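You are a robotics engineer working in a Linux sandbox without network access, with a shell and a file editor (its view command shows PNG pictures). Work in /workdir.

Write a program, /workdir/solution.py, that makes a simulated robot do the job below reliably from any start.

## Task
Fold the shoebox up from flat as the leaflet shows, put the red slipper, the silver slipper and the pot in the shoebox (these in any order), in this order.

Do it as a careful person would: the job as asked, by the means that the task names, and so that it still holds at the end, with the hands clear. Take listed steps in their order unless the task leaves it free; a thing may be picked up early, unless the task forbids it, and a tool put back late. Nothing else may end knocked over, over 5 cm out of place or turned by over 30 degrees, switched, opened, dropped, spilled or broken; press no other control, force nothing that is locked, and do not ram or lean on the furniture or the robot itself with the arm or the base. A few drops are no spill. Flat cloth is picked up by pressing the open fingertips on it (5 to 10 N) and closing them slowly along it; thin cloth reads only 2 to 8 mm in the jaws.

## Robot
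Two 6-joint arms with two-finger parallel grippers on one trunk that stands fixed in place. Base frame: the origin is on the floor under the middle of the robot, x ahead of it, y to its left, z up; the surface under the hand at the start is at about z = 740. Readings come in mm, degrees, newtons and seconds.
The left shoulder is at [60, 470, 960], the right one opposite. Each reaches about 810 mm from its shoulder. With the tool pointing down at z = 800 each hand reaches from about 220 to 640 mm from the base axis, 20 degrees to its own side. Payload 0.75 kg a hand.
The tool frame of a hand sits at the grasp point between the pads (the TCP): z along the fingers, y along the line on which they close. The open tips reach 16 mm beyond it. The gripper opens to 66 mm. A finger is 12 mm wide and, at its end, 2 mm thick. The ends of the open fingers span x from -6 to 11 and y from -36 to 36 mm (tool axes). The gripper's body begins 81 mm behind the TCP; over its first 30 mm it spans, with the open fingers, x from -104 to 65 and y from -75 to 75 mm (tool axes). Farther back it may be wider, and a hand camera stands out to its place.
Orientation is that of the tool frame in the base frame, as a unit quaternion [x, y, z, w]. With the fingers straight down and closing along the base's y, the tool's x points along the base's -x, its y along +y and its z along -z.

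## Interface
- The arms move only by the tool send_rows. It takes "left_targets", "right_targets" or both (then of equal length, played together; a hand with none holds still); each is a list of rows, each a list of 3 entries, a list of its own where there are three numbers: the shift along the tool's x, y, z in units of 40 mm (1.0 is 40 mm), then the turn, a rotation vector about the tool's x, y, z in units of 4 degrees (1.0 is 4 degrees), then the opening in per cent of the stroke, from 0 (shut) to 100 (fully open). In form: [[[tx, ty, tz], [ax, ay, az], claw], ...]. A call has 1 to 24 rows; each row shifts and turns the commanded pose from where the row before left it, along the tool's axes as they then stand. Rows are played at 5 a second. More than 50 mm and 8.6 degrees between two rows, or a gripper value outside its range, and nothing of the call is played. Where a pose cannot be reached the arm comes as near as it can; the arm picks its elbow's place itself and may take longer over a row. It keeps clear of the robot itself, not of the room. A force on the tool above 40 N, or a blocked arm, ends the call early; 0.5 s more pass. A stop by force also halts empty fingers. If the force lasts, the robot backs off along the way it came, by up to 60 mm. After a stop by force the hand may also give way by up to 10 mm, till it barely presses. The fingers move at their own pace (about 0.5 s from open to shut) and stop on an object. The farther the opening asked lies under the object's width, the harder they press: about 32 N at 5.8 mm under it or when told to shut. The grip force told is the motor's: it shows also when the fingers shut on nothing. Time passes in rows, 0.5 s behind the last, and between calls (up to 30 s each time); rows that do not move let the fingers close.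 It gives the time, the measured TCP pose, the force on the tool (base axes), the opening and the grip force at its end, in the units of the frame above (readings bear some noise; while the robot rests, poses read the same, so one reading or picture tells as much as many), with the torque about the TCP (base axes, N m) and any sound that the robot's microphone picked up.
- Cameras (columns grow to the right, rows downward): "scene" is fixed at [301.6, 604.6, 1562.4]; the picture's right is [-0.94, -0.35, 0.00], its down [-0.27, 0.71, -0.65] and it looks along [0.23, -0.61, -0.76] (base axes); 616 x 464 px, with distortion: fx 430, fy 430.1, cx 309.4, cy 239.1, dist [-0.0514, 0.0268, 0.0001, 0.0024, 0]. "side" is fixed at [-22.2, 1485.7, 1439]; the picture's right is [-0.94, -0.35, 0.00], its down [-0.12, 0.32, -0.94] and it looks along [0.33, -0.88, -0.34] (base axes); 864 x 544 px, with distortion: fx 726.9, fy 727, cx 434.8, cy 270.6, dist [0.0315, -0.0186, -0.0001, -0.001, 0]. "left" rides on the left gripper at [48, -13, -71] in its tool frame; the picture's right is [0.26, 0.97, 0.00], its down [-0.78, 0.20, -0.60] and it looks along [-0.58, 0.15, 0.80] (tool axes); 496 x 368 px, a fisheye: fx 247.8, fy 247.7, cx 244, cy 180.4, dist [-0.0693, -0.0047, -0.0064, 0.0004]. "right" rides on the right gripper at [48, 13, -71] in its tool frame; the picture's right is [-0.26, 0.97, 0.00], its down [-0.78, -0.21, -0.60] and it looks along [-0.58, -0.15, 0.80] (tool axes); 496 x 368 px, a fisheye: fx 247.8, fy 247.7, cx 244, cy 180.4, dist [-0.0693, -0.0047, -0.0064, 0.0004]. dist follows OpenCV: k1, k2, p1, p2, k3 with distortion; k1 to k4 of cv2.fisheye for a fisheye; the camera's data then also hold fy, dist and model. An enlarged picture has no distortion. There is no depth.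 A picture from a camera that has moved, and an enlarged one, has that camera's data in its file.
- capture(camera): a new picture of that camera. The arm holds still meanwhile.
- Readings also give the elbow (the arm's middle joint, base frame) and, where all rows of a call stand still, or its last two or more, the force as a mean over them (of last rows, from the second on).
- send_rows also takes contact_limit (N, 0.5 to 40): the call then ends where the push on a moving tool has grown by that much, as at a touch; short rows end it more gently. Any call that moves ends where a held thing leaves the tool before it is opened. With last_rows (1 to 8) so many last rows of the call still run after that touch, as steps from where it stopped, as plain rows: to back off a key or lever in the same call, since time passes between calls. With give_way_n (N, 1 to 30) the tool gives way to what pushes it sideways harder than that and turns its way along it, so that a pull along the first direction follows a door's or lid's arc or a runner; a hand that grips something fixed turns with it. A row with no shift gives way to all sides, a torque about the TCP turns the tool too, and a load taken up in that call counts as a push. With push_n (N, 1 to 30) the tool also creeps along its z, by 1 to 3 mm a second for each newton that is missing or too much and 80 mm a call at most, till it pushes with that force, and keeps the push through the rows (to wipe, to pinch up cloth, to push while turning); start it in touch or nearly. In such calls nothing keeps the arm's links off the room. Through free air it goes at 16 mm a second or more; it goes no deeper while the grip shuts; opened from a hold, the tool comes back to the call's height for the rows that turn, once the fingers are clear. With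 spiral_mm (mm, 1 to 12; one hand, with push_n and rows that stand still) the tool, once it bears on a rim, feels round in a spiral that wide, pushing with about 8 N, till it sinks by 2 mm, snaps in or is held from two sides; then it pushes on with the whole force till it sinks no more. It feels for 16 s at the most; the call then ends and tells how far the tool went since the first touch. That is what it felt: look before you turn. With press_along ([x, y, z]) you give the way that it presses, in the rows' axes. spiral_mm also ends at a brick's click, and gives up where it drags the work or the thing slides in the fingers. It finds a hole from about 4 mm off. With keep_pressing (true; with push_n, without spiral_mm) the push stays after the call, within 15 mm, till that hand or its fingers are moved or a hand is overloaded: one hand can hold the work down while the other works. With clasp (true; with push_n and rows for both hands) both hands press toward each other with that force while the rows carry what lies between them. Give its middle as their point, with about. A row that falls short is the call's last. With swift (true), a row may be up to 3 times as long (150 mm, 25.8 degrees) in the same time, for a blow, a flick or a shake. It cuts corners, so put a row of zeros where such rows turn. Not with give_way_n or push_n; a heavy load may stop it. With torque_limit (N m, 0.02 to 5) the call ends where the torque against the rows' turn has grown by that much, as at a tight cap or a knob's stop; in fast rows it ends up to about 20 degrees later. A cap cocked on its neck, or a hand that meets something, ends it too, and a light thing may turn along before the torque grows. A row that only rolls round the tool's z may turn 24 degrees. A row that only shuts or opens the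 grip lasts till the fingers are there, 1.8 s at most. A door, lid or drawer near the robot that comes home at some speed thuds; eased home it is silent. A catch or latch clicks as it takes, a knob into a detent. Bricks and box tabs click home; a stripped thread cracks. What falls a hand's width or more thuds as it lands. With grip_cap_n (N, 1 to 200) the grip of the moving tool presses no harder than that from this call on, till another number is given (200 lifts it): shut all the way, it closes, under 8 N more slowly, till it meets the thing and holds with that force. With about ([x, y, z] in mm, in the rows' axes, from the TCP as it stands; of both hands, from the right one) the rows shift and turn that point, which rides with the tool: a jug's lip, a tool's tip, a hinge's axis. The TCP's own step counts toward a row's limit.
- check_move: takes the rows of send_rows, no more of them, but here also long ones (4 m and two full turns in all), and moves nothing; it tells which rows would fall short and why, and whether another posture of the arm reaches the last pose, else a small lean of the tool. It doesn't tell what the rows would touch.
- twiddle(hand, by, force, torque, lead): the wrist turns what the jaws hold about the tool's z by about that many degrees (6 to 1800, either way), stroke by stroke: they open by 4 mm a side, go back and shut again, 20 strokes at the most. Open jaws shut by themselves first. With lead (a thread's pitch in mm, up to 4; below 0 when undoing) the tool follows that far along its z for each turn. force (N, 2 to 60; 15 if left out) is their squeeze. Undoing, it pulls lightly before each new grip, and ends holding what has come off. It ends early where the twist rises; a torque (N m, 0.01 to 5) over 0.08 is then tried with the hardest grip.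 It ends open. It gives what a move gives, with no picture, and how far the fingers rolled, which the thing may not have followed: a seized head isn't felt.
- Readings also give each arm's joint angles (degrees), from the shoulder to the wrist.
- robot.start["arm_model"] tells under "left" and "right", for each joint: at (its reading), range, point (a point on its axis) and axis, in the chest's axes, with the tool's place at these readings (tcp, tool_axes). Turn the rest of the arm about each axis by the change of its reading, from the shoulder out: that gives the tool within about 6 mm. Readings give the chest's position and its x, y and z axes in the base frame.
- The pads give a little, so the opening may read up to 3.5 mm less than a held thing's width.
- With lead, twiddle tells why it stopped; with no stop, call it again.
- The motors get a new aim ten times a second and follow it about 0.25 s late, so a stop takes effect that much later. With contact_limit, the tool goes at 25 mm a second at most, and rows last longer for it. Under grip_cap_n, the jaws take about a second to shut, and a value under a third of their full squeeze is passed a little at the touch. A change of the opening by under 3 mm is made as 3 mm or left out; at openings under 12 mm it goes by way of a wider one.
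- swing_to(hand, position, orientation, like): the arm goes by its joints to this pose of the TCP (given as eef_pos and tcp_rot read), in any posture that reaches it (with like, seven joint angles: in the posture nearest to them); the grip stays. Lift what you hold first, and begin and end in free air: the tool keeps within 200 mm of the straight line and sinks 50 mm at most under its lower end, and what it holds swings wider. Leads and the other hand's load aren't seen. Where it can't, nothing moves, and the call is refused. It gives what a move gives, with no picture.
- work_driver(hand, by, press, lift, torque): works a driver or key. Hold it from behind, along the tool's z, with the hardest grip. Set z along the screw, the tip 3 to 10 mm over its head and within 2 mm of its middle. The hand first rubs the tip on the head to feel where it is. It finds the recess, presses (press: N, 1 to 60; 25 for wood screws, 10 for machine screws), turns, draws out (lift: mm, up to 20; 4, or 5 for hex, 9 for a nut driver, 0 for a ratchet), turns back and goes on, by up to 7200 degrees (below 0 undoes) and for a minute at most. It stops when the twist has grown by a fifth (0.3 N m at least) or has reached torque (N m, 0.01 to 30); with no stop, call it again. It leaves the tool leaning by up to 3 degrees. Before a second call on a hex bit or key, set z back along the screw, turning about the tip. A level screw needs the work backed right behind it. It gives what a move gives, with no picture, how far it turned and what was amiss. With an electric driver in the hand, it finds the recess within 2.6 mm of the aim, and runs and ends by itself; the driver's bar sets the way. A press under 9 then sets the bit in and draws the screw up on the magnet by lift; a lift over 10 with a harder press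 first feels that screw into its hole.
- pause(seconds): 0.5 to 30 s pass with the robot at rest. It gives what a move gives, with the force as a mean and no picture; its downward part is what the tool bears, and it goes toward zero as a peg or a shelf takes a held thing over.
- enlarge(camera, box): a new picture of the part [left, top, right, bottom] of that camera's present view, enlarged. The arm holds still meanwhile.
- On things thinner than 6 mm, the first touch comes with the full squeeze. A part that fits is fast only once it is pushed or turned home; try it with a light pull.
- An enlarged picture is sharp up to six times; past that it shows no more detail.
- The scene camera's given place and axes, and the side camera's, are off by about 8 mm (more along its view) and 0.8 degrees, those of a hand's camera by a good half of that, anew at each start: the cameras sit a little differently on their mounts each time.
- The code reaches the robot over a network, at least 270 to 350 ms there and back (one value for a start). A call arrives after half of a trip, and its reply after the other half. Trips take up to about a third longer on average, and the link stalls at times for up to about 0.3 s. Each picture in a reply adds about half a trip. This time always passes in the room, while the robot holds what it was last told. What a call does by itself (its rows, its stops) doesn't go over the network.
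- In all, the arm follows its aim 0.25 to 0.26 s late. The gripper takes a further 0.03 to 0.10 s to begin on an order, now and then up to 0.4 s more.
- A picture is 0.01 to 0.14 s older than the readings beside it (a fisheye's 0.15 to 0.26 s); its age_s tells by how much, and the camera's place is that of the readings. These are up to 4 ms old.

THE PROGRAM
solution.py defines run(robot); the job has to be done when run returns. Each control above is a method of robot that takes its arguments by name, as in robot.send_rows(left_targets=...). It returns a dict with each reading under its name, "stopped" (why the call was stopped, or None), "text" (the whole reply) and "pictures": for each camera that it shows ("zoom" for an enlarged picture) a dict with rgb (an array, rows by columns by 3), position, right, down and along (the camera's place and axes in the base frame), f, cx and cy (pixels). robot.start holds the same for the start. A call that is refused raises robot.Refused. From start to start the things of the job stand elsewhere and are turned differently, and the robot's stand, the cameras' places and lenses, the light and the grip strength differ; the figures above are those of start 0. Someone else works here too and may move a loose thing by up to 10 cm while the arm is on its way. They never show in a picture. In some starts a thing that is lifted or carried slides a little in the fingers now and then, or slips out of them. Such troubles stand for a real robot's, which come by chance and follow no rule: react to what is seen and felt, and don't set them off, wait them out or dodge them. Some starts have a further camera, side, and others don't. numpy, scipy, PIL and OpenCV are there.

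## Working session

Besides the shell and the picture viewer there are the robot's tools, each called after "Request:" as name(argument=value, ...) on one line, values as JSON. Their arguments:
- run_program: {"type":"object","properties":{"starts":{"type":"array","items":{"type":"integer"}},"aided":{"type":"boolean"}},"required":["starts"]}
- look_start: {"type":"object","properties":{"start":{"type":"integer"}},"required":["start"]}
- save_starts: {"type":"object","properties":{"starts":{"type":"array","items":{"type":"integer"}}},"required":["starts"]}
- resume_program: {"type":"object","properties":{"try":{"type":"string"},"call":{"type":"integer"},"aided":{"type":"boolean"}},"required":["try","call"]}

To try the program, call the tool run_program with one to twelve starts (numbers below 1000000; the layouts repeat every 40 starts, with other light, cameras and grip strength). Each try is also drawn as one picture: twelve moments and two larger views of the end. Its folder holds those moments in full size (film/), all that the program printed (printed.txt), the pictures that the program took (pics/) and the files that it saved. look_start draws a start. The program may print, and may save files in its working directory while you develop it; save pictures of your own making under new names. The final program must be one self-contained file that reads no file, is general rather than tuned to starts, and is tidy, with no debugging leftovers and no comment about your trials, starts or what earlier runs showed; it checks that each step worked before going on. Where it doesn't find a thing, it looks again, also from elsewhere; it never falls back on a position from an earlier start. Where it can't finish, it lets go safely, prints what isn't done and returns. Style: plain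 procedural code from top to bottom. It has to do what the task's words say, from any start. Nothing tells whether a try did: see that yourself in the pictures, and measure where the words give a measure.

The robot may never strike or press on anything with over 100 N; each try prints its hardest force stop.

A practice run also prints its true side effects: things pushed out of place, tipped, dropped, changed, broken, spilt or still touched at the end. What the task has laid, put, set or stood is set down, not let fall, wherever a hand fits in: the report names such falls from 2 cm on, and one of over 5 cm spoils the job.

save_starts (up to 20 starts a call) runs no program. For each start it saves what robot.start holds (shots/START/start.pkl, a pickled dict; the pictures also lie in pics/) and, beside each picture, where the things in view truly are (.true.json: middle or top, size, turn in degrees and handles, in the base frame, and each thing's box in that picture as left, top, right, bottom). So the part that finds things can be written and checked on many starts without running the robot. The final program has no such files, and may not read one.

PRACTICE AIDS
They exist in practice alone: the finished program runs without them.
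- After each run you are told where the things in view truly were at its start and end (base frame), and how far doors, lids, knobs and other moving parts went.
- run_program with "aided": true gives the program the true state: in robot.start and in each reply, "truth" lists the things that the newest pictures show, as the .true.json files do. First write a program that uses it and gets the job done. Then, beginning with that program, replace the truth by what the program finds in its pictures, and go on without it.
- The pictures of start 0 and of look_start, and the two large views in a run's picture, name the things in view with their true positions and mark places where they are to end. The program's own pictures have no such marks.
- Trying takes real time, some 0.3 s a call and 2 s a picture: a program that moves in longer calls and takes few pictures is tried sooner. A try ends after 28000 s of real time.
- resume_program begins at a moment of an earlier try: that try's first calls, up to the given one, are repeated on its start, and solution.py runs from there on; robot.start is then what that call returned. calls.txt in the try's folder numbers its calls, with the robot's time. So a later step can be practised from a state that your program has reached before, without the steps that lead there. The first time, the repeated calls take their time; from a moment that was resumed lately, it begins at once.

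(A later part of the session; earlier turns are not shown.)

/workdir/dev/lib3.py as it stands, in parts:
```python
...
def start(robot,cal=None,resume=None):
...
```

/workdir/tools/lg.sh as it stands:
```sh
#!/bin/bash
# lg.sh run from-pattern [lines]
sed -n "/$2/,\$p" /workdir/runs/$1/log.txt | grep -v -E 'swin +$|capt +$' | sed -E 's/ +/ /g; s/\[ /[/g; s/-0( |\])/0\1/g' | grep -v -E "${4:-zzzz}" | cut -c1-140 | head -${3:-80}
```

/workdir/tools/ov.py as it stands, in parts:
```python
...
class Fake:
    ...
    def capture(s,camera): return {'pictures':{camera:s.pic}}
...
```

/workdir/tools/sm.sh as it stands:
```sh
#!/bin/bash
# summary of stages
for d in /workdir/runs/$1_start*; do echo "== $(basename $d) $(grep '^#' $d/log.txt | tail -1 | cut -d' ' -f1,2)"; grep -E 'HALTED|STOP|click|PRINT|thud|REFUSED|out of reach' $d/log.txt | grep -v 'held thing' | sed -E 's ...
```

Request:
run_program(starts=[73,74,75,80], aided=true)

```text
start 73: the program ran to its end; ended at 733 s after 334 calls; force stops 0; side effects: none; picture: runs/052_start73/film.png
truly, at the start (base frame, mm): shoebox middle [410.0, -52.0, 741.0], turned -84.0 degrees; red slipper middle [387.0, 237.0, 758.0], turned -94.0 degrees; shoebox inside top [414.0, -52.0, 742.0], turned -84.0 degrees; silver slipper middle [392.0, -346.0, 758.0], turned -74.0 degrees; pot middle [576.0, -335.0, 759.0], turned -74.0 degrees; shoebox right front ear middle [321.0, -199.0, 741.0], turned to 0.0 degrees (shut 90.0, open 0.0); shoebox right wall top middle [426.0, -217.0, 741.0], turned to 0.0 degrees (shut 90.0, open 0.0); shoebox left front ear middle [293.0, 75.0, 741.0], turned to 0.0 degrees (shut 90.0, open 0.0); shoebox right outer wall middle [423.0, -186.0, 741.0], turned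 to 0.0 degrees (shut 90.0, open 0.0); shoebox right inner wall middle [429.0, -247.0, 741.0], turned to 0.0 degrees (shut 90.0, open 0.0); shoebox front wall middle [306.0, -63.0, 741.0], turned to 0.0 degrees (shut 90.0, open 0.0); shoebox left outer wall middle [396.0, 82.0, 741.0], turned to 0.0 degrees (shut 90.0, open 0.0); shoebox left wall top middle [393.0, 112.0, 741.0], turned to 0.0 degrees (shut 90.0, open 0.0); shoebox left inner wall middle [390.0, 143.0, 741.0], turned to 0.0 degrees (shut 90.0, open 0.0); shoebox right back ear middle [526.0, -179.0, 741.0], turned to 0.0 degrees (shut 90.0, open 0.0); shoebox left back ear middle [498.0, 95.0, 741.0], turned to 0.0 degrees (shut 90.0, open 0.0)
truly, at the end (base frame, mm): shoebox middle [368.0, -11.0, 741.0], turned -83.0 degrees; red slipper middle [362.0, 38.0, 760.0], turned -83.0 degrees; shoebox inside top [372.0, -11.0, 742.0], turned -83.0 degrees; silver slipper middle [370.0, -27.0, 760.0], turned -85.0 degrees; pot middle [378.0, -76.0, 761.0], turned -76.0 degrees; shoebox right wall top middle [381.0, -114.0, 798.0], turned to 90.1 degrees (shut 90.0, open 0.0); shoebox right front ear middle [340.0, -119.0, 768.0], turned to 89.6 degrees (shut 90.0, open 0.0); shoebox left wall top middle [356.0, 92.0, 798.0], turned to 89.3 degrees (shut 90.0, open 0.0); shoebox right outer wall middle [381.0, -116.0, 770.0], turned to 89.5 degrees (shut 90.0, open 0.0); shoebox right inner wall middle [381.0, -111.0, 770.0], turned to 89.2 degrees (shut 90.0, open 0.0); shoebox left outer wall middle [355.0, 94.0, 770.0], turned to 89.5 degrees (shut 90.0, open 0.0); shoebox left inner wall middle [356.0, 89.0, 770.0], turned to 90.0 degrees (shut 90.0, open 0.0); shoebox left back ear middle [397.0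, 97.0, 768.0], turned to 89.6 degrees (shut 90.0, open 0.0); shoebox right back ear middle [423.0, -109.0, 768.0], turned to 89.6 degrees (shut 90.0, open 0.0); shoebox left front ear middle [314.0, 87.0, 768.0], turned to 89.6 degrees (shut 90.0, open 0.0); shoebox front wall middle [293.0, -20.0, 770.0], turned to 90.0 degrees (shut 90.0, open 0.0)
truly, parts that move: shoebox right front ear turns from 90 (shut) to 0 (open) degrees: 0 at the start, -71.7 to 159.4 on the way, 89.6 at the end; shoebox right wall top turns from 90 (shut) to 0 (open) degrees: 0 at the start, 0 to 104.1 on the way, 90.1 at the end; shoebox left front ear turns from 90 (shut) to 0 (open) degrees: 0 at the start, -71.7 to 159.4 on the way, 89.6 at the end; shoebox right outer wall turns from 90 (shut) to 0 (open) degrees: 0 at the start, -0.1 to 90.4 on the way, 89.5 at the end; shoebox right inner wall turns from 90 (shut) to 0 (open) degrees: 0 at the start, 0 to 106.9 on the way, 89.2 at the end; shoebox front wall turns from 90 (shut) to 0 (open) degrees: 0 at the start, 0 to 161.8 on the way, 90 at the end; shoebox left outer wall turns from 90 (shut) to 0 (open) degrees: 0 at the start, -0.1 to 90.4 on the way, 89.5 at the end; shoebox left wall top turns from 90 (shut) to 0 (open) degrees: 0 at the start, 0 to 103.9 on the way, 89.3 at the end

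start 74: the program ran to its end; ended at 766 s after 338 calls; force stops 0; side effects: none; picture: runs/052_start74/film.png
truly, at the start (base frame, mm): shoebox middle [449.0, -94.0, 741.0], turned -100.0 degrees; red slipper middle [415.0, 275.0, 758.0], turned 164.0 degrees; shoebox inside top [453.0, -95.0, 742.0], turned -100.0 degrees; silver slipper middle [399.0, -376.0, 758.0], turned -92.0 degrees; pot middle [554.0, -341.0, 759.0], turned -63.0 degrees; shoebox right front ear middle [324.0, -213.0, 741.0], turned to 0.0 degrees (shut 90.0, open 0.0); shoebox right wall top middle [421.0, -257.0, 741.0], turned to 0.0 degrees (shut 90.0, open 0.0); shoebox right outer wall middle [426.0, -227.0, 741.0], turned to 0.0 degrees (shut 90.0, open 0.0); shoebox right inner wall middle [416.0, -287.0, 741.0], turned to 0.0 degrees (shut 90.0, open 0.0); shoebox left front ear middle [370.0, 59.0, 741.0], turned to 0.0 degrees (shut 90.0, open 0.0); shoebox front wall middle [345.0, -76.0, 741.0], turned to 0.0 degrees (shut 90.0, open 0.0); shoebox right back ear middle [527.0, -247.0, 741.0], turned to 0.0 degrees (shut 90.0, open 0.0); shoebox left outer wall middle [471.0, 39.0, 741.0], turned to 0.0 degrees (shut 90.0, open 0.0); shoebox left wall top middle [476.0, 69.0, 741.0], turned to 0.0 degrees (shut 90.0, open 0.0); shoebox back wall middle [552.0, -111.0, 741.0], turned to 0.0 degrees (shut 90.0, open 0.0); shoebox left inner wall middle [481.0, 99.0, 741.0], turned to 0.0 degrees (shut 90.0, open 0.0)
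truly, at the end (base frame, mm): shoebox middle [367.0, 0.0, 741.0], turned -82.0 degrees; red slipper middle [361.0, 49.0, 760.0], turned 99.0 degrees; shoebox inside top [371.0, 0.0, 742.0], turned -82.0 degrees; silver slipper middle [367.0, -15.0, 760.0], turned -82.0 degrees; pot middle [376.0, -70.0, 761.0], turned -66.0 degrees; shoebox right wall top middle [382.0, -103.0, 798.0], turned to 88.7 degrees (shut 90.0, open 0.0); shoebox left wall top middle [352.0, 102.0, 798.0], turned to 88.3 degrees (shut 90.0, open 0.0); shoebox right front ear middle [341.0, -109.0, 768.0], turned to 89.6 degrees (shut 90.0, open 0.0); shoebox right outer wall middle [382.0, -105.0, 770.0], turned to 89.5 degrees (shut 90.0, open 0.0); shoebox left outer wall middle [351.0, 105.0, 770.0], turned to 89.5 degrees (shut 90.0, open 0.0); shoebox right inner wall middle [382.0, -100.0, 770.0], turned to 90.6 degrees (shut 90.0, open 0.0); shoebox left back ear middle [393.0, 108.0, 768.0], turned to 89.6 degrees (shut 90.0, open 0.0); shoebox left inner wall middle [352.0, 100.0, 770.0], turned to 90.9 degrees (shut 90.0, open 0.0); shoebox left front ear middle [310.0, 96.0, 768.0], turned to 89.6 degrees (shut 90.0, open 0.0); shoebox right back ear middle [423.0, -97.0, 768.0], turned to 89.6 degrees (shut 90.0, open 0.0); shoebox front wall middle [292.0, -11.0, 770.0], turned to 89.7 degrees (shut 90.0, open 0.0)
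truly, parts that move: shoebox right front ear turns from 90 (shut) to 0 (open) degrees: 0 at the start, -72 to 159.2 on the way, 89.6 at the end; shoebox right wall top turns from 90 (shut) to 0 (open) degrees: 0 at the start, 0 to 101.1 on the way, 88.7 at the end; shoebox right outer wall turns from 90 (shut) to 0 (open) degrees: 0 at the start, -0.1 to 90.4 on the way, 89.5 at the end; shoebox right inner wall turns from 90 (shut) to 0 (open) degrees: 0 at the start, 0 to 101.1 on the way, 90.6 at the end; shoebox left front ear turns from 90 (shut) to 0 (open) degrees: 0 at the start, -72 to 160.1 on the way, 89.6 at the end; shoebox front wall turns from 90 (shut) to 0 (open) degrees: 0 at the start, 0 to 161.9 on the way, 89.7 at the end; shoebox right back ear turns from 90 (shut) to 0 (open) degrees: 0 at the start, -73.8 to 158.9 on the way, 89.6 at the end; shoebox left outer wall turns from 90 (shut) to 0 (open) degrees: 0 at the start, -0.1 to 90.5 on the way, 89.5 at the end

start 75: the program ran to its end; ended at 818 s after 362 calls; force stops 1, the hardest at 40 N; side effects: none; picture: runs/052_start75/film.png
truly, at the start (base frame, mm): shoebox middle [364.0, -162.0, 741.0], turned -85.0 degrees; red slipper middle [370.0, 185.0, 758.0], turned -61.0 degrees; shoebox inside top [368.0, -162.0, 742.0], turned -85.0 degrees; silver slipper middle [344.0, -453.0, 758.0], turned -79.0 degrees; pot middle [491.0, -443.0, 759.0], turned -83.0 degrees; shoebox left front ear middle [248.0, -35.0, 741.0], turned to 0.0 degrees (shut 90.0, open 0.0); shoebox left wall top middle [348.0, 3.0, 741.0], turned to 0.0 degrees (shut 90.0, open 0.0); shoebox left outer wall middle [351.0, -28.0, 741.0], turned to 0.0 degrees (shut 90.0,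 open 0.0); shoebox left inner wall middle [345.0, 33.0, 741.0], turned to 0.0 degrees (shut 90.0, open 0.0); shoebox left back ear middle [453.0, -15.0, 741.0], turned to 0.0 degrees (shut 90.0, open 0.0); shoebox front wall middle [260.0, -172.0, 741.0], turned to 0.0 degrees (shut 90.0, open 0.0); shoebox right inner wall middle [382.0, -357.0, 741.0], turned to 0.0 degrees (shut 90.0, open 0.0); shoebox back wall middle [468.0, -152.0, 741.0], turned to 0.0 degrees (shut 90.0, open 0.0); shoebox right wall top middle [379.0, -327.0, 741.0], turned to 0.0 degrees (shut 90.0, open 0.0); shoebox right front ear middle [274.0, -309.0, 741.0], turned to 0.0 degrees (shut 90.0, open 0.0); shoebox right outer wall middle [377.0, -296.0, 741.0], turned to 0.0 degrees (shut 90.0, open 0.0)
truly, at the end (base frame, mm): shoebox middle [360.0, -1.0, 741.0], turned -82.0 degrees; red slipper middle [348.0, 48.0, 760.0], turned -82.0 degrees; shoebox inside top [364.0, -1.0, 742.0], turned -82.0 degrees; silver slipper middle [362.0, -16.0, 760.0], turned -80.0 degrees; pot middle [371.0, -73.0, 761.0], turned -85.0 degrees; shoebox left wall top middle [346.0, 101.0, 798.0], turned to 87.8 degrees (shut 90.0, open 0.0); shoebox right wall top middle [375.0, -104.0, 798.0], turned to 88.2 degrees (shut 90.0, open 0.0); shoebox right front ear middle [334.0, -110.0, 768.0], turned to 89.6 degrees (shut 90.0, open 0.0); shoebox left outer wall middle [345.0, 104.0, 770.0], turned to 89.5 degrees (shut 90.0, open 0.0); shoebox right outer wall middle [375.0, -106.0, 770.0], turned to 89.5 degrees (shut 90.0, open 0.0); shoebox left back ear middle [387.0, 107.0, 768.0], turned to 89.6 degrees (shut 90.0, open 0.0); shoebox left inner wall middle [346.0, 99.0, 770.0], turned to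 91.5 degrees (shut 90.0, open 0.0); shoebox right inner wall middle [375.0, -101.0, 770.0], turned to 91.1 degrees (shut 90.0, open 0.0); shoebox left front ear middle [304.0, 95.0, 768.0], turned to 89.6 degrees (shut 90.0, open 0.0); shoebox right back ear middle [416.0, -98.0, 768.0], turned to 89.6 degrees (shut 90.0, open 0.0); shoebox front wall middle [285.0, -12.0, 770.0], turned to 89.4 degrees (shut 90.0, open 0.0)
truly, parts that move: shoebox left front ear turns from 90 (shut) to 0 (open) degrees: 0 at the start, -73.1 to 160.2 on the way, 89.6 at the end; shoebox left wall top turns from 90 (shut) to 0 (open) degrees: 0 at the start, 0 to 101.2 on the way, 87.8 at the end; shoebox left outer wall turns from 90 (shut) to 0 (open) degrees: 0 at the start, -0.1 to 90.4 on the way, 89.5 at the end; shoebox left inner wall turns from 90 (shut) to 0 (open) degrees: 0 at the start, 0 to 106.4 on the way, 91.5 at the end; shoebox left back ear turns from 90 (shut) to 0 (open) degrees: 0 at the start, -74.5 to 158.8 on the way, 89.6 at the end; shoebox front wall turns from 90 (shut) to 0 (open) degrees: 0 at the start, 0 to 162.4 on the way, 89.4 at the end; shoebox right inner wall turns from 90 (shut) to 0 (open) degrees: 0 at the start, 0 to 106.5 on the way, 91.1 at the end; shoebox back wall turns from 90 (shut) to 0 (open) degrees: 0 at the start, 0 to 163.1 on the way, 90 at the end

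start 80: the program ran to its end; ended at 846 s after 378 calls; force stops 1, the hardest at 40 N; side effects: none; picture: runs/052_start80/film.png
truly, at the start (base frame, mm): shoebox middle [466.0, -10.0, 741.0], turned -101.0 degrees; red slipper middle [489.0, 322.0, 758.0], turned 126.0 degrees; shoebox inside top [470.0, -10.0, 742.0], turned -101.0 degrees; silver slipper middle [478.0, -307.0, 758.0], turned -26.0 degrees; pot middle [631.0, -295.0, 759.0], turned -79.0 degrees; shoebox left front ear middle [392.0, 146.0, 741.0], turned to 0.0 degrees (shut 90.0, open 0.0); shoebox front wall middle [363.0, 11.0, 741.0], turned to 0.0 degrees (shut 90.0, open 0.0); shoebox left outer wall middle [492.0, 122.0, 741.0], turned to 0.0 degrees (shut 90.0, open 0.0); shoebox left wall top middle [498.0, 153.0, 741.0], turned to 0.0 degrees (shut 90.0, open 0.0); shoebox left inner wall middle [504.0, 182.0, 741.0], turned to 0.0 degrees (shut 90.0, open 0.0); shoebox right front ear middle [338.0, -125.0, 741.0], turned to 0.0 degrees (shut 90.0, open 0.0); shoebox right wall top middle [434.0, -172.0, 741.0], turned to 0.0 degrees (shut 90.0, open 0.0); shoebox right inner wall middle [428.0, -202.0, 741.0], turned to 0.0 degrees (shut 90.0, open 0.0); shoebox right outer wall middle [440.0, -141.0, 741.0], turned to 0.0 degrees (shut 90.0, open 0.0); shoebox left back ear middle [594.0, 105.0, 741.0], turned to 0.0 degrees (shut 90.0, open 0.0); shoebox back wall middle [569.0, -30.0, 741.0], turned to 0.0 degrees (shut 90.0, open 0.0)
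truly, at the end (base frame, mm): shoebox middle [386.0, -8.0, 741.0], turned -91.0 degrees; red slipper middle [392.0, 41.0, 760.0], turned 89.0 degrees; shoebox inside top [390.0, -8.0, 742.0], turned -91.0 degrees; silver slipper middle [387.0, -24.0, 760.0], turned -92.0 degrees; pot middle [386.0, -70.0, 761.0], turned -31.0 degrees; shoebox right wall top middle [383.0, -112.0, 798.0], turned to 89.1 degrees (shut 90.0, open 0.0); shoebox right front ear middle [342.0, -111.0, 768.0], turned to 89.6 degrees (shut 90.0, open 0.0); shoebox right outer wall middle [383.0, -114.0, 770.0], turned to 89.5 degrees (shut 90.0, open 0.0); shoebox right inner wall middle [384.0, -109.0, 770.0], turned to 90.1 degrees (shut 90.0, open 0.0); shoebox left wall top middle [388.0, 95.0, 798.0], turned to 88.5 degrees (shut 90.0, open 0.0); shoebox right back ear middle [425.0, -113.0, 768.0], turned to 89.6 degrees (shut 90.0, open 0.0); shoebox left front ear middle [346.0, 96.0, 768.0], turned to 89.6 degrees (shut 90.0, open 0.0); shoebox left outer wall middle [388.0, 98.0, 770.0], turned to 89.5 degrees (shut 90.0, open 0.0); shoebox left inner wall middle [388.0, 93.0, 770.0], turned to 90.8 degrees (shut 90.0, open 0.0); shoebox left back ear middle [430.0, 94.0, 768.0], turned to 89.6 degrees (shut 90.0, open 0.0); shoebox front wall middle [310.0, -7.0, 770.0], turned to 89.6 degrees (shut 90.0, open 0.0)
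truly, parts that move: shoebox left front ear turns from 90 (shut) to 0 (open) degrees: 0 at the start, -72.5 to 160 on the way, 89.6 at the end; shoebox front wall turns from 90 (shut) to 0 (open) degrees: 0 at the start, 0 to 162.3 on the way, 89.6 at the end; shoebox left outer wall turns from 90 (shut) to 0 (open) degrees: 0 at the start, -0.1 to 90.4 on the way, 89.5 at the end; shoebox left wall top turns from 90 (shut) to 0 (open) degrees: 0 at the start, 0 to 104.2 on the way, 88.5 at the end; shoebox left inner wall turns from 90 (shut) to 0 (open) degrees: 0 at the start, -0.1 to 104.2 on the way, 90.8 at the end; shoebox right front ear turns from 90 (shut) to 0 (open) degrees: 0 at the start, -72.5 to 160 on the way, 89.6 at the end; shoebox right wall top turns from 90 (shut) to 0 (open) degrees: 0 at the start, 0 to 102.9 on the way, 89.1 at the end; shoebox right inner wall turns from 90 (shut) to 0 (open) degrees: 0 at the start, 0 to 95.1 on the way, 90.1 at the end
```

```bash
cd /workdir; cp dev/sol_051.py solution.py; tools/sm.sh 052
```

```text
== 052_start73 #334 733s
#272 599s roll_end:1192 L[-2 2 -1] F[ 4 -13 10] o8.6/5 [369_-20_6.8] LWT=90 LIW=91 click, click
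 [370. -7.2 7.7] [368 -11 7.0] FW=90 BW=90 LFE=90 LBE=90 RFE=90 RBE=90 LOW=90 LWT=89 LIW=90 ROW=90 RWT=90 RIW=89
== 052_start74 #338 766s
#242 544s roll_end:1192 R[-4 -1 -2] F[ 2 12 13] o8.9/5 [368_-7_8.6] RWT=89 RIW=92 click, click
#274 622s roll_end:1192 L[-2 1 -3] F[ 0 -7 12] o9.2/5 [368_-6_8.7] LWT=88 LIW=92 click, click
 [368.8 -0.4 8.6] [367 -0 8.3] FW=90 BW=90 LFE=90 LBE=90 RFE=90 RBE=90 LOW=90 LWT=88 LIW=91 ROW=90 RWT=89 RIW=91
== 052_start75 #362 818s
#234 528s roll_end:1192 R[-3 -2 -1] F[ 1 10 17] o8.4/3 RWT=88 RIW=92 click, click
#235 530s roll_end:1195 R[ -0 -6 -13] F[-5 -7 2] o24.4/0 RIW=91 STOP row 4 (left hand): the force on the tool passed its limit at 40 N (the readings are from 
< do_step @235 HALTED row 4 (left hand): the force on the tool passed its limit at 40 N (the readings are from [362 -12 8.1] FW=89 BW=90 LFE=89 LBE=88 RFE=90 RBE=90 LWT=1
#295 666s roll_end:1192 L[-2 2 -1] F[ 2 -9 14] o8.8/4 [361_-9_7.9] LWT=88 LIW=92 click, click
 [363.4 1.2 8.5] [360 -1 8.2] FW=89 BW=90 LFE=90 LBE=90 RFE=90 RBE=90 LOW=90 LWT=88 LIW=92 ROW=90 RWT=88 RIW=91
== 052_start80 #378 846s
#267 594s roll_end:1191 R[1 1 1] F[ 8 10 -1] o8.2/2 RWT=88 RIW=92 click, click
#300 675s roll_end:1192 L[-2 2 -2] F[ 2 -9 11] o9.0/4 [390_-13_-0.2] LWT=88 LIW=92 click, click
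#315 704s drag_box:1352 L[ -2 -10 -0] F[-6 7 2] o3.4/0 R[ -2 -16 -1] F[1 0 4] o2.7/0 [389_-11_-0.2] STOP row 6 (right hand): the force on the tool passed its limit at 40 
< drag_box @315 HALTED row 6 (right hand): the force on the tool passed its limit at 40 N (the readings are from [389 -11 -0.2] FW=90 BW=90 LFE=90 LBE=90 RFE=90 RBE=90 LO
 [389.3 -10. -0.1] [386 -8 -1.2] FW=90 BW=90 LFE=90 LBE=90 RFE=90 RBE=90 LOW=90 LWT=88 LIW=91 ROW=90 RWT=89 RIW=90
```

```bash
cd /workdir; for s in 73 74; do python - <<EOF
import difflib
a=[l.split() for l in open('runs/051_start$s/calls.txt') if l[0].isdigit()]; b=[l.split() for l in open('runs/052_start$s/calls.txt') if l[0].isdigit()]
A=[x[3] for x in a]; B=[x[3] for x in b]
i=next(k for k in range(len(B)) if A[k]!=B[k]); print('start $s first diff at',i+1)
print(' '.join(f"{x[0]}:{x[3][:2]}{float(x[1])-float(p[1]):.1f}" for p,x in zip(a[i-12:i+45],a[i-11:i+45])))
print(' '.join(f"{x[0]}:{x[3][:2]}{float(x[1])-float(p[1]):.1f}" for p,x in zip(b[i-12:i+45],b[i-11:i+45])))
EOF
done; grep -l 'press_on.*click' runs/04[5-8]*/log.txt; grep -h 'press_on.*click' runs/*/log.txt | cut -c1-200
```

```text
start 73 first diff at 93
82:se1.8 83:se1.6 84:se3.7 85:se2.8 86:sw2.1 87:se1.4 88:sw1.5 89:ca0.3 90:sw2.8 91:se1.9 92:se2.0 93:sw1.1 94:ca0.3 95:se1.7 96:sw2.1 97:se2.0 98:se2.6 99:se2.8 100:se1.6 101:se1.2 102:se2.6 103:se1.2 104:se5.7 105:se2.3 106:se1.0 107:se1.0 108:se1.0 109:se3.2 110:se1.8 111:se1.2 112:sw1.9 113:ca0.3 114:se3.6 115:sw2.3 116:se1.4 117:sw1.6 118:se1.7 119:se2.0 120:se1.4 121:sw2.1 122:ca0.3 123:se2.0 124:sw1.6 125:se2.0 126:se2.6 127:se2.8 128:se1.6 129:se1.2 130:se2.6 131:se1.2 132:se5.6 133:se2.4 134:se1.0 135:se1.0 136:se1.0 137:se3.0
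82:se1.8 83:se1.6 84:se3.6 85:se2.8 86:sw2.1 87:se1.7 88:sw1.3 89:ca0.3 90:sw2.8 91:se1.8 92:se2.0 93:ca0.3 94:se1.7 95:sw2.2 96:se2.0 97:se2.7 98:se2.8 99:se1.6 100:se1.2 101:se2.6 102:se1.2 103:se5.6 104:se2.4 105:se1.1 106:se1.0 107:se1.0 108:se3.3 109:se1.8 110:se1.2 111:sw1.9 112:ca0.3 113:se3.6 114:sw2.2 115:se1.4 116:sw1.6 117:se1.8 118:se2.1 119:se1.4 120:sw2.0 121:ca0.3 122:se1.5 123:sw1.6 124:se2.1 125:se2.6 126:se2.8 127:se1.6 128:se1.2 129:se2.6 130:se1.2 131:se5.6 132:se2.5 133:se1.0 134:se1.0 135:se1.0 136:se3.0 137:se1.8
start 74 first diff at 123
112:sw2.2 113:ca0.3 114:se2.2 115:sw1.6 116:se2.2 117:se3.0 118:se1.1 119:se1.4 120:se2.3 121:se1.9 122:se2.3 123:sw2.5 124:sw2.7 125:se1.2 126:sw2.2 127:ca0.4 128:sw4.1 129:ca0.4 130:sw4.4 131:se1.4 132:sw1.7 133:ca0.3 134:sw4.3 135:ca0.4 136:se3.9 137:sw2.3 138:se1.9 139:se2.1 140:sw2.1 141:ca0.4 142:se2.0 143:sw1.6 144:se2.0 145:se2.8 146:se2.9 147:se1.6 148:se1.3 149:se2.7 150:se1.3 151:se5.7 152:se2.5 153:se1.0 154:se1.1 155:se1.0 156:se3.0 157:se1.9 158:se1.2 159:sw1.6 160:ca0.4 161:se3.7 162:sw1.4 163:se1.8 164:se2.1 165:ca0.3 166:se2.0 167:sw1.7
112:sw2.2 113:ca0.3 114:se2.0 115:sw1.7 116:se2.0 117:se2.7 118:se2.9 119:se1.6 120:se1.3 121:se2.7 122:se1.2 123:se5.7 124:se2.5 125:se1.1 126:se1.1 127:se1.1 128:se3.1 129:se1.9 130:se1.3 131:sw1.6 132:ca0.3 133:se3.4 134:sw1.3 135:se1.8 136:se2.1 137:ca0.3 138:se2.0 139:sw1.6 140:se2.3 141:se1.6 142:se5.7 143:se5.8 144:se1.6 145:se3.3 146:se2.0 147:se1.8 148:sw1.8 149:ca0.4 150:sw3.1 151:se2.8 152:sw2.7 153:se1.3 154:sw2.2 155:sw2.8 156:se1.8 157:se1.7 158:se3.7 159:se2.8 160:sw2.4 161:se1.5 162:sw1.4 163:ca0.3 164:sw3.1 165:se1.8 166:se2.1 167:ca0.4
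#276 504s press_on:838  R[-1  1  1] F[ 4  3 27] o3.1/0 FW=87 BW=87 RWT=88 RIW=92  click, click
#304 580s press_on:838  R[ 0 -0  1] F[ 5  6 26] o3.6/0 RWT=89 RIW=90  click, click
#249 522s press_on:1052  R[ 0 -1  2] F[ 0  0 26] o4.0/0 FW=87 BW=87 RWT=88 RIW=91  click, click
```

```bash
cd /workdir; tools/lg.sh 052_start80 '^#300' 26; tools/lg.sh 052_start73 'do_step the right end' 28
```

```text
#300 675s roll_end:1192 L[-2 2 -2] F[2 -9 11] o9.0/4 [390_-13_-0.2] LWT=88 LIW=92 click, click
#301 677s roll_end:1195 L[1 2 1] F[6 -8 -3] o23.8/0 LIW=91 
#302 679s picture_of_box:906 L[0 1 0] F[0 1 -4] o23.8/0 
#303 680s picture_of_box:906 L[1 1 1] F[1 -1 -4] o65.8/0 
 box 1v left outer q=1.08 at [390.3 -16.7 -0.4] err [0.4 0. -0. ] FW=90 BW=90 LFE=90 LBE=90 LOW=90 LWT=90 LIW=90
< do_step @305 -> None est [390.3 -16.7 -0.4] [390 -13 -0.2] FW=90 BW=90 LFE=90 LBE=90 RFE=90 RBE=90 LOW=90 LWT=88 LIW=91 ROW=90 RWT=89 RIW=
#306 687s place_box:1527 R[0 -1 -2] F[0 0 -5] o2.7/0 [389_-14_-0.2] 
 box 1v None q=1.08 at [390.2 -17.1 -0.3] err [0.9 0. 0.1] FW=89 BW=89 LFE=90 LBE=90 LOW=90 LWT=90 LIW=90
> drag_box [390. 0. 0.] @308 [389 -14 -0.2] FW=90 BW=90 LFE=90 LBE=90 RFE=90 RBE=90 LOW=90 LWT=88 LIW=91 ROW=90 RWT=89 RIW=90
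#310 694s press_on:1085 L[0 1 0] F[6 -2 0] o3.4/0 
#313 701s press_on:1087 L[0 0 1] F[2 0 2] o3.4/0 R[-1 0 0] F[2 2 3] o2.7/0 
#314 702s press_on:1088 L[-1 0 -1] F[-2 2 7] o3.4/0 R[-2 -1 -1] F[2 -1 8] o2.7/0 [390_-14_-0.2] 
#315 704s drag_box:1352 L[-2 -10 0] F[-6 7 2] o3.4/0 R[-2 -16 -1] F[1 0 4] o2.7/0 [389_-11_-0.2] STOP stopped in row 6 (right hand): the for
< drag_box @315 HALTED stopped in row 6 (right hand): the force on the tool passed its limit at 40 N (the readings are from [389 -11 -0.2] F
#316 706s let_go:346 L[0 -1 1] F[-4 5 0] o30.2/0 
#317 708s let_go:347 L[-1 -1 -4] F[0 0 -5] o30.2/0 
#318 710s let_go:346 R[0 0 1] F[-2 -3 1] o29.8/0 [388_-11_-0.2] 
#319 712s let_go:347 R[-1 -2 -4] F[-1 -1 -5] o29.8/0 [388_-12_-0.4] 
#322 718s picture_of_box:906 L[0 1 0] F[8 -3 2] o65.9/0 
 box 1v None q=1.10 at [389.1 -15.6 -0.3] err [1. -0.5 0.2] FW=89 BW=89 LFE=90 LBE=90 LOW=90 LWT=90 LIW=90
> put_in red slipper @324 [388 -12 -0.4] FW=90 BW=90 LFE=90 LBE=90 RFE=90 RBE=90 LOW=90 LWT=88 LIW=91 ROW=90 RWT=89 RIW=90
 found red slipper [510. 362.3] 213 s=1.14 inbox [119.2 378.4] err [3.3 -0. ] -2
 plan left [510. 362.3 213.3] [389.4 36.4 179.7] (0, 0)
#329 734s carry:1437 L[-1 0 1] F[2 0 4] o65.9/0 
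#330 737s carry:1440 L[-3 0 -2] F[-4 1 3] o46.6/14 
#331 739s carry:1441 L[-1 -1 -1] F[0 0 -6] o46.6/15 
> do_step the right end wall @218 [368 -22 6.7] FW=90 BW=90 LFE=90 LBE=88 RFE=89 RBE=88 LWT=1 RWT=1
 box 1v None q=1.01 at [368.3 -17.7 6.8] err [0.8 0.3 -0.1] FW=90 BW=89 RFE=90 RBE=89
#220 467s loosen_edge:1107 R[0 0 0] F[6 4 -2] o61.6/0 
#222 471s meet_edge:1096 R[-1 1 -1] F[1 2 2] o61.6/0 
#223 474s meet_edge:1097 R[0 -2 1] F[-6 -14 16] o63.6/6 
#224 475s meet_edge:1099 R[0 -2 1] F[-8 -19 13] o64.0/7 
#225 478s loosen_edge:1110 R[0 -1 1] F[-10 -16 16] o62.8/3 [368_-22_6.6] RWT=2 RIW=2 
#226 479s loosen_edge:1111 R[1 1 0] F[6 6 -4] o65.5/0 [368_-22_6.7] RWT=1 RIW=1 
#227 480s meet_edge:1096 R[0 0 1] F[7 6 -4] o65.5/0 
#228 483s meet_edge:1097 R[1 -2 1] F[-9 -16 15] o65.9/0 
#229 484s raise_panel:1122 R[0 0 1] F[4 -3 4] o65.9/0 [368_-21_6.7] 
#230 490s raise_panel:1137 R[7 -52 -13] F[-6 -7 1] o65.9/1 [368_-21_6.8] ROW=38 RWT=15 RIW=13 
#231 493s raise_panel:1137 R[-1 3 0] F[-7 -8 0] o25.7/1 RFE=90 RBE=90 ROW=86 RWT=9 RIW=6 
#232 497s raise_end:1174 R[1 1 1] F[7 6 -1] o25.7/0 RFE=89 RBE=89 ROW=46 RWT=24 RIW=1 
#233 500s roll_end:1181 R[0 0 1] F[0 0 3] o59.7/0 
#234 506s roll_end:1183 R[3 0 0] F[-5 -7 2] o53.4/0 RFE=90 RBE=90 ROW=90 RWT=71 RIW=11 
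#235 511s roll_end:1183 R[2 2 2] F[-5 -6 4] o38.2/1 RWT=104 RIW=21 
#236 514s roll_end:1183 R[2 1 2] F[-6 -8 4] o21.8/1 RIW=57 
#237 516s roll_end:1191 R[2 0 0] F[9 11 -6] o8.2/4 [368_-21_7.0] BW=89 RWT=72 RIW=107 
#238 518s roll_end:1192 R[2 -1 13] F[-3 -2 -1] o7.8/3 RWT=88 RIW=93 STOP stopped in row 2 (right hand): the held thing left the tool; the co
#239 519s roll_end:1192 L[-2 1 -2] F[-2 3 18] o3.1/0 [368_-22_6.8] 
#240 522s roll_end:1192 R[-1 -3 -1] F[0 9 17] o8.6/3 BW=90 RWT=90 RIW=90 
#241 523s roll_end:1195 R[1 -1 -3] F[7 8 -4] o23.8/0 RIW=89 
#242 526s picture_of_box:906 R[1 -1 -5] F[-1 -1 -5] o23.8/0 
#243 527s picture_of_box:906 R[2 -1 -3] F[3 3 -4] o65.9/0 
 box 1v right outer q=1.00 at [368.6 -17.2 6.9] err [1.3 0.9 -0.1] FW=90 BW=90 RFE=90 RBE=90 ROW=90 RWT=90 RIW=90
< do_step @245 -> None est [368.6 -17.2 6.9] [368 -22 6.8] FW=90 BW=90 LFE=90 LBE=88 RFE=90 RBE=90 LWT=1 ROW=90 RWT=90 RIW=89
> do_step the left end wall @245 [368 -22 6.8] FW=90 BW=90 LFE=90 LBE=88 RFE=90 RBE=90 LWT=1 ROW=90 RWT=90 RIW=89
```

```bash
cd /workdir; grep -h -E 'drag_box:13[23][0-9] .*F.*F' runs/050_start65/log.txt | awk 'NR%2==1' | sed -E 's/ +/ /g' | cut -c1-130; grep -h -E 'drag_box:1352' runs/052_*/log.txt | sed -E 's/ +/ /g' | cut -c1-130; python - <<EOF
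a=[l.split() for l in open('runs/051_start73/calls.txt') if l[0].isdigit()]
print(' '.join(f"{x[0]}:{x[3][:2]}{float(x[1])-float(p[1]):.1f}" for p,x in zip(a[214:320],a[215:320])))
EOF
```

```text
#133 287s drag_box:1327 L[-2 -0 -0] F[-9 7 11] o3.6/0 R[-3 -4 -1] F[10 2 8] o3.0/0 [394_-41_-19.0] 
#142 309s drag_box:1327 L[-6 -1 -0] F[ 4 -2 -0] o3.6/0 R[-3 2 -1] F[-14 -3 19] o3.0/0 [470_-50_7.0] 
#151 331s drag_box:1327 L[-3 -2 -0] F[-7 6 11] o3.6/0 R[12 -8 -1] F[11 1 8] o3.0/0 [410_-50_-11.3] 
#153 335s drag_box:1328 L[-1 0 -2] F[ 1 -1 -6] o3.6/0 R[ 0 0 -1] F[ 1 -0 -6] o3.0/0 [404_-48_-13.8] 
#162 355s drag_box:1328 L[-1 -1 -2] F[-0 -0 -5] o3.6/0 R[ 3 -2 -2] F[-0 -0 -5] o3.0/0 [423_-44_-5.3] 
#171 375s drag_box:1328 L[ 2 1 -1] F[-1 0 -6] o3.6/0 R[2 1 2] F[-0 -1 -4] o3.0/0 [393_-41_-18.4] 
#180 397s drag_box:1328 L[-2 0 1] F[ 2 -2 -4] o3.6/0 R[ 1 -1 -1] F[-0 -0 -5] o3.0/0 [453_-51_11.0] 
#189 417s drag_box:1328 L[1 3 1] F[-0 1 -5] o3.6/0 R[-1 1 0] F[ 0 -1 -5] o3.0/0 [401_-45_-15.1] 
#198 437s drag_box:1328 L[-3 1 -1] F[ 0 0 -6] o3.6/0 R[ 3 -1 -1] F[-1 -0 -5] o3.0/0 [424_-45_-5.3] 
#207 457s drag_box:1328 L[ 1 0 -1] F[-0 -0 -6] o3.6/0 R[ 1 1 -1] F[-1 -1 -5] o3.0/0 [396_-40_-18.1] 
#216 477s drag_box:1328 L[-2 -1 -2] F[-0 0 -5] o3.6/0 R[ 3 -1 1] F[-1 -1 -4] o3.0/0 [447_-56_9.9] 
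#225 498s drag_box:1328 L[ 2 -1 -1] F[-1 0 -5] o3.6/0 R[-0 1 -1] F[ 0 0 -5] o3.0/0 [398_-42_-14.4] 
#234 518s drag_box:1328 L[-2 -0 -1] F[-0 0 -5] o3.6/0 R[ 2 -0 1] F[-1 -0 -6] o3.0/0 [421_-46_-5.8] 
#243 538s drag_box:1328 L[ 0 -1 -0] F[-0 1 -6] o3.6/0 R[-1 0 0] F[-0 -1 -4] o3.0/0 [396_-40_-18.1] 
#252 558s drag_box:1328 L[ 2 -2 -1] F[ 2 -2 -4] o3.6/0 R[ 2 -2 1] F[ 1 -0 -5] o3.0/0 [459_-52_10.0] 
#261 579s drag_box:1327 L[ 0 -1 -0] F[-5 2 7] o3.6/0 R[-5 -5 -0] F[10 2 8] o3.0/0 [397_-44_-17.3] 
#270 599s drag_box:1327 L[ 0 3 -0] F[ 7 -2 -1] o3.6/0 R[-4 1 -0] F[-15 -5 22] o3.0/0 [422_-43_-6.3] 
#84 184s drag_box:1352 L[-3 -0 -1] F[-12 7 14] o2.3/0 R[-1 -4 0] F[12 1 11] o2.3/1 [397_-48_-16.0] LWT=1 RWT=1 
#166 349s drag_box:1352 L[-3 5 -1] F[12 -6 8] o2.3/1 R[-2 2 0] F[-10 -4 14] o2.7/0 [367_-21_6.4] 
#76 172s drag_box:1352 L[-2 5 -1] F[ 9 -7 5] o2.4/0 R[-1 -5 -1] F[11 -2 10] o3.5/0 [392_-43_-18.8] LWT=1 RWT=1 
#158 342s drag_box:1352 L[-4 5 -1] F[10 -7 6] o4.1/1 R[-2 1 -1] F[-10 -5 15] o3.5/0 [372_-7_7.8] 
#78 178s drag_box:1352 L[1 5 0] F[ 3 -5 5] o4.0/0 R[ 2 -4 1] F[ -0 -13 21] o3.8/0 [370_-58_-16.8] LWT=1 RWT=1 
#159 348s drag_box:1352 L[-2 4 0] F[11 -7 9] o3.8/1 R[-0 1 0] F[-10 -5 18] o3.4/1 [361_-12_7.9] 
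#87 196s drag_box:1352 L[ 0 4 -1] F[ 2 7 19] o3.0/0 R[-5 -3 -0] F[11 8 8] o2.6/0 [404_-52_-18.9] LWT=1 RWT=1 
#124 270s drag_box:1352 L[-1 5 -0] F[ 1 -5 6] o3.0/0 R[ 1 -2 -1] F[-10 -12 20] o3.8/0 [452_20_-19.2] BW=89 LBE=-36 RBE=-36 
#177 382s drag_box:1352 L[-6 3 0] F[10 -5 8] o4.3/2 R[-1 1 -1] F[-8 -4 10] o4.0/0 [416_37_6.2] FW=89 
#227 495s drag_box:1352 L[ 0 2 -0] F[-3 9 18] o3.8/0 R[-5 -2 -0] F[ 9 11 8] o3.4/0 [389_-14_-0.3] 
#315 704s drag_box:1352 L[ -2 -10 -0] F[-6 7 2] o3.4/0 R[ -2 -16 -1] F[1 0 4] o2.7/0 [389_-11_-0.2] STOP stopped in row 6 (right h
216:se2.0 217:se1.7 218:sw1.7 219:ca0.3 220:ca1.3 221:se2.2 222:sw1.9 223:se2.0 224:se2.6 225:se2.8 226:se1.6 227:se1.2 228:se2.6 229:se1.2 230:se5.6 231:se3.0 232:se4.7 233:se2.8 234:se5.7 235:se5.2 236:se2.6 237:se2.0 238:se1.2 239:se1.0 240:se2.1 241:se1.1 242:se1.7 243:se2.3 244:se1.8 245:se2.2 246:sw2.6 247:sw1.9 248:se1.2 249:sw1.9 250:ca0.3 251:sw3.5 252:ca0.3 253:sw2.4 254:ca0.3 255:sw6.5 256:se1.4 257:sw1.8 258:ca0.3 259:sw4.4 260:sw1.6 261:ca0.3 262:sw4.1 263:ca0.3 264:se3.8 265:sw2.6 266:se1.8 267:se2.0 268:sw1.5 269:ca0.3 270:se3.3 271:sw2.5 272:se1.4 273:sw1.4 274:se1.8 275:se2.0 276:se1.4 277:sw2.2 278:ca0.3 279:se1.8 280:sw1.8 281:se2.2 282:se2.6 283:se2.8 284:se1.6 285:se1.2 286:se2.6 287:se1.2 288:se5.6 289:se3.0 290:se4.6 291:se2.9 292:se5.3 293:se5.2 294:se2.6 295:se2.8 296:se1.1 297:se0.9 298:se2.7 299:se1.8 300:se2.1 301:se1.2 302:sw1.7 303:ca0.3 304:se4.6 305:sw2.3 306:ca0.3 307:sw3.0 308:ca0.3 309:sw4.4 310:ca0.3 311:se4.9 312:se2.4 313:se2.0 314:se5.3 315:se1.8 316:se1.6 317:se1.3 318:se2.2 319:se1.3 320:sw1.3
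```

```bash
cd /workdir; cat > solution.py <<'EOF'
def run(robot):
    print(robot.start['text'][:900])
    r=robot.capture(camera='scene')
    open('truth.txt','w').write('\n'.join(f"{t['name']} {t.get('centre')} {t.get('now')}" for t in r['truth']))
EOF
```

```text
(no output)
```

Request:
resume_program(try="051_start74", call=118, aided=true)

```text
start 74: the program ran to its end; ended at 253 s after 1 calls; force stops 1, the hardest at 40 N; side effects: shoebox is still touched; shoebox front is still touched; picture: runs/053_start74/film.png
truly, at the start (base frame, mm): shoebox middle [449.0, -94.0, 741.0], turned -100.0 degrees; red slipper middle [415.0, 275.0, 758.0], turned 164.0 degrees; shoebox inside top [453.0, -95.0, 742.0], turned -100.0 degrees; silver slipper middle [399.0, -376.0, 758.0], turned -92.0 degrees; pot middle [554.0, -341.0, 759.0], turned -63.0 degrees; shoebox right front ear middle [324.0, -213.0, 741.0], turned to 0.0 degrees (shut 90.0, open 0.0); shoebox right wall top middle [421.0, -257.0, 741.0], turned to 0.0 degrees (shut 90.0, open 0.0); shoebox right outer wall middle [426.0, -227.0, 741.0], turned to 0.0 degrees (shut 90.0, open 0.0); shoebox right inner wall middle [416.0, -287.0, 741.0], turned to 0.0 degrees (shut 90.0, open 0.0); shoebox left front ear middle [370.0, 59.0, 741.0], turned to 0.0 degrees (shut 90.0, open 0.0); shoebox front wall middle [345.0, -76.0, 741.0], turned to 0.0 degrees (shut 90.0, open 0.0); shoebox right back ear middle [527.0, -247.0, 741.0], turned to 0.0 degrees (shut 90.0, open 0.0); shoebox left outer wall middle [471.0, 39.0, 741.0], turned to 0.0 degrees (shut 90.0, open 0.0); shoebox left wall top middle [476.0, 69.0, 741.0], turned to 0.0 degrees (shut 90.0, open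 0.0); shoebox back wall middle [552.0, -111.0, 741.0], turned to 0.0 degrees (shut 90.0, open 0.0); shoebox left inner wall middle [481.0, 99.0, 741.0], turned to 0.0 degrees (shut 90.0, open 0.0)
truly, at the end (base frame, mm): shoebox middle [391.0, -43.0, 741.0], turned -111.0 degrees; red slipper middle [430.0, 336.0, 758.0], turned 165.0 degrees; shoebox inside top [395.0, -44.0, 742.0], turned -111.0 degrees; silver slipper middle [399.0, -376.0, 758.0], turned -92.0 degrees; pot middle [554.0, -341.0, 759.0], turned -63.0 degrees; shoebox back wall middle [462.0, -70.0, 770.0], turned to 90.1 degrees (shut 90.0, open 0.0); shoebox front wall middle [293.0, -6.0, 741.0], turned to -0.0 degrees (shut 90.0, open 0.0); shoebox left front ear middle [344.0, 122.0, 741.0], turned to 0.0 degrees (shut 90.0, open 0.0); shoebox right outer wall middle [343.0, -169.0, 741.0], turned to 0.1 degrees (shut 90.0, open 0.0); shoebox right back ear middle [435.0, -200.0, 768.0], turned to -37.3 degrees (shut 90.0, open 0.0); shoebox left outer wall middle [439.0, 83.0, 741.0], turned to 0.0 degrees (shut 90.0, open 0.0); shoebox right wall top middle [332.0, -197.0, 741.0], turned to 0.7 degrees (shut 90.0, open 0.0); shoebox left wall top middle [450.0, 111.0, 741.0], turned to 1.0 degrees (shut 90.0, open 0.0); shoebox right inner wall middle [321.0, -226.0, 742.0], turned to -0.0 degrees (shut 90.0, open 0.0); shoebox left back ear middle [528.0, 44.0, 768.0], turned to -37.3 degrees (shut 90.0, open 0.0); shoebox left inner wall middle [461.0, 140.0, 742.0], turned to -0.0 degrees (shut 90.0, open 0.0)
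truly, parts that move: shoebox right front ear turns from 90 (shut) to 0 (open) degrees: 0 at the start, 0 to 0 on the way, 0 at the end; shoebox right wall top turns from 90 (shut) to 0 (open) degrees: 0 at the start, 0 to 0.8 on the way, 0.7 at the end; shoebox right outer wall turns from 90 (shut) to 0 (open) degrees: 0 at the start, -0.1 to 0.1 on the way, 0.1 at the end; shoebox right inner wall turns from 90 (shut) to 0 (open) degrees: 0 at the start, 0 to 0 on the way, -0 at the end; shoebox left front ear turns from 90 (shut) to 0 (open) degrees: 0 at the start, 0 to 0 on the way, 0 at the end; shoebox front wall turns from 90 (shut) to 0 (open) degrees: 0 at the start, 0 to 0.1 on the way, -0 at the end; shoebox right back ear turns from 90 (shut) to 0 (open) degrees: 0 at the start, -73.8 to 0 on the way, -37.3 at the end; shoebox left outer wall turns from 90 (shut) to 0 (open) degrees: 0 at the start, -0.1 to 0 on the way, 0 at the end
time: 251.9
left_eef_pos: [315.1, 46.6, 756.7]
left_tcp_rot: [-0.579, 0.815, -0.028, 0.013]
left_force: [3.7, -6.4, 3.8]
left_moment: [0.31, 0.29, -0.02]
left_opening: 61.8
left_finger_force: 0.2
left_joint angles: [59.6, 42.5, 0.0, 85.5, -2.3, 48.8, 131.9]
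left_elbow: [185.0, 257.1, 1141.1]
right_eef_pos: [423.3, -92.8, 758.6]
right_tcp_rot: [0.826, 0.535, 0.137, -0.112]
right_force: [0.9, -1.8, 20.4]
right_moment: [-0.12, 0.14, 0.05]
right_opening: 3.5
right_finger_force: 0.1
right_joint angles: [42.3, 40.7, 0.0, 91.8, 19.7, 31.0, 140.9]
right_elbow: [238.0, -307.9, 1148.9]
right joints allow a turn about the tool's z of: [30.0, -310.0]
chest position: [-0.4, 0.0, 960.1]
chest axes: [[1.0, 0.0, 0.0003], [0.0, 1.0, 0.0], [-0.0003, 0.0, 1.0]]
stops so far: 1, the hardest at 40 N
```

```bash
cd /workdir; cp dev/sol_051.py solution.py; cat runs/053_start74/printed.txt | cut -c1-400; tools/lg.sh 052_start74 '^#113' 14
```

```text
time: 251.9
left_eef_pos: [315.1, 46.6, 756.7]
left_tcp_rot: [-0.579, 0.815, -0.028, 0.013]
left_force: [3.7, -6.4, 3.8]
left_moment: [0.31, 0.29, -0.02]
left_opening: 61.8
left_finger_force: 0.2
left_joint angles: [59.6, 42.5, 0.0, 85.5, -2.3, 48.8, 131.9]
left_elbow: [185.0, 257.1, 1141.1]
right_eef_pos: [423.3, -92.8, 758.6]
right_tcp_rot: [0.826, 0.535, 0.137, -0.112]
right_force: [0.9, -1.8, 20.4]
right_moment: [-0.12, 0.14, 0.05]
right_opening: 3.5
right_finger_force: 0.1
right_joint angles: [42.3, 40.7, 0.0, 91.8, 19.7, 31.0, 140.9]
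right_elbow: [238.0, -307.9, 1148.9]
right joints allow a turn about the tool's z of: [30.0, -310.0]
chest position: [-0.4, 0.0, 960.1]
chest axes: [[1.0, 0.0, 0.0003], [0.0, 1.0, 0.0], [-0.0003, 0.0, 1.0]]
stops so far: 1, the hardest at 40 N
 box 1v None q=0.99 at [389.8 -45.1 -20.9] err [0.5 -0.3 -0.1] BW=89 LBE=-39
#114 245s loosen_edge:1107 L[0 0 0] F[-6 6 0] o62.1/0 
#116 249s meet_edge:1096 L[0 0 0] F[2 -2 3] o62.1/0 
#117 251s meet_edge:1097 L[1 1 -1] F[-14 17 6] o63.5/5 
#118 254s loosen_edge:1110 L[2 1 -2] F[-11 12 10] o62.6/3 FW=3 
#119 256s loosen_edge:1111 L[1 0 0] F[6 -8 -4] o65.6/0 FW=1 
#120 257s meet_edge:1096 L[0 0 0] F[4 -9 -5] o65.6/0 
#121 260s meet_edge:1097 L[1 2 -1] F[-13 14 5] o65.9/2 
#122 261s raise_panel:1122 L[2 1 -1] F[2 -6 -3] o65.9/1 
#123 267s raise_panel:1137 L[-33 12 29] F[-10 11 2] o25.9/1 [390_-45_-21.1] FW=97 
#124 269s raise_panel:1137 L[-3 0 5] F[-14 18 12] o27.0/4 FW=149 LFE=-20 RFE=-20 
#125 270s fold_wall:1147 L[-1 0 2] F[-9 10 15] o25.9/1 FW=154 LFE=-37 LBE=-37 RFE=-37 RBE=-37 
#126 271s fold_wall:1147 L[0 0 -3] F[0 -2 10] o25.1/0 FW=161 LFE=-66 RFE=-66 
#127 272s fold_wall:1147 L[0 0 -4] F[1 -2 11] o25.1/0 FW=162 LFE=-72 RFE=-72 
```

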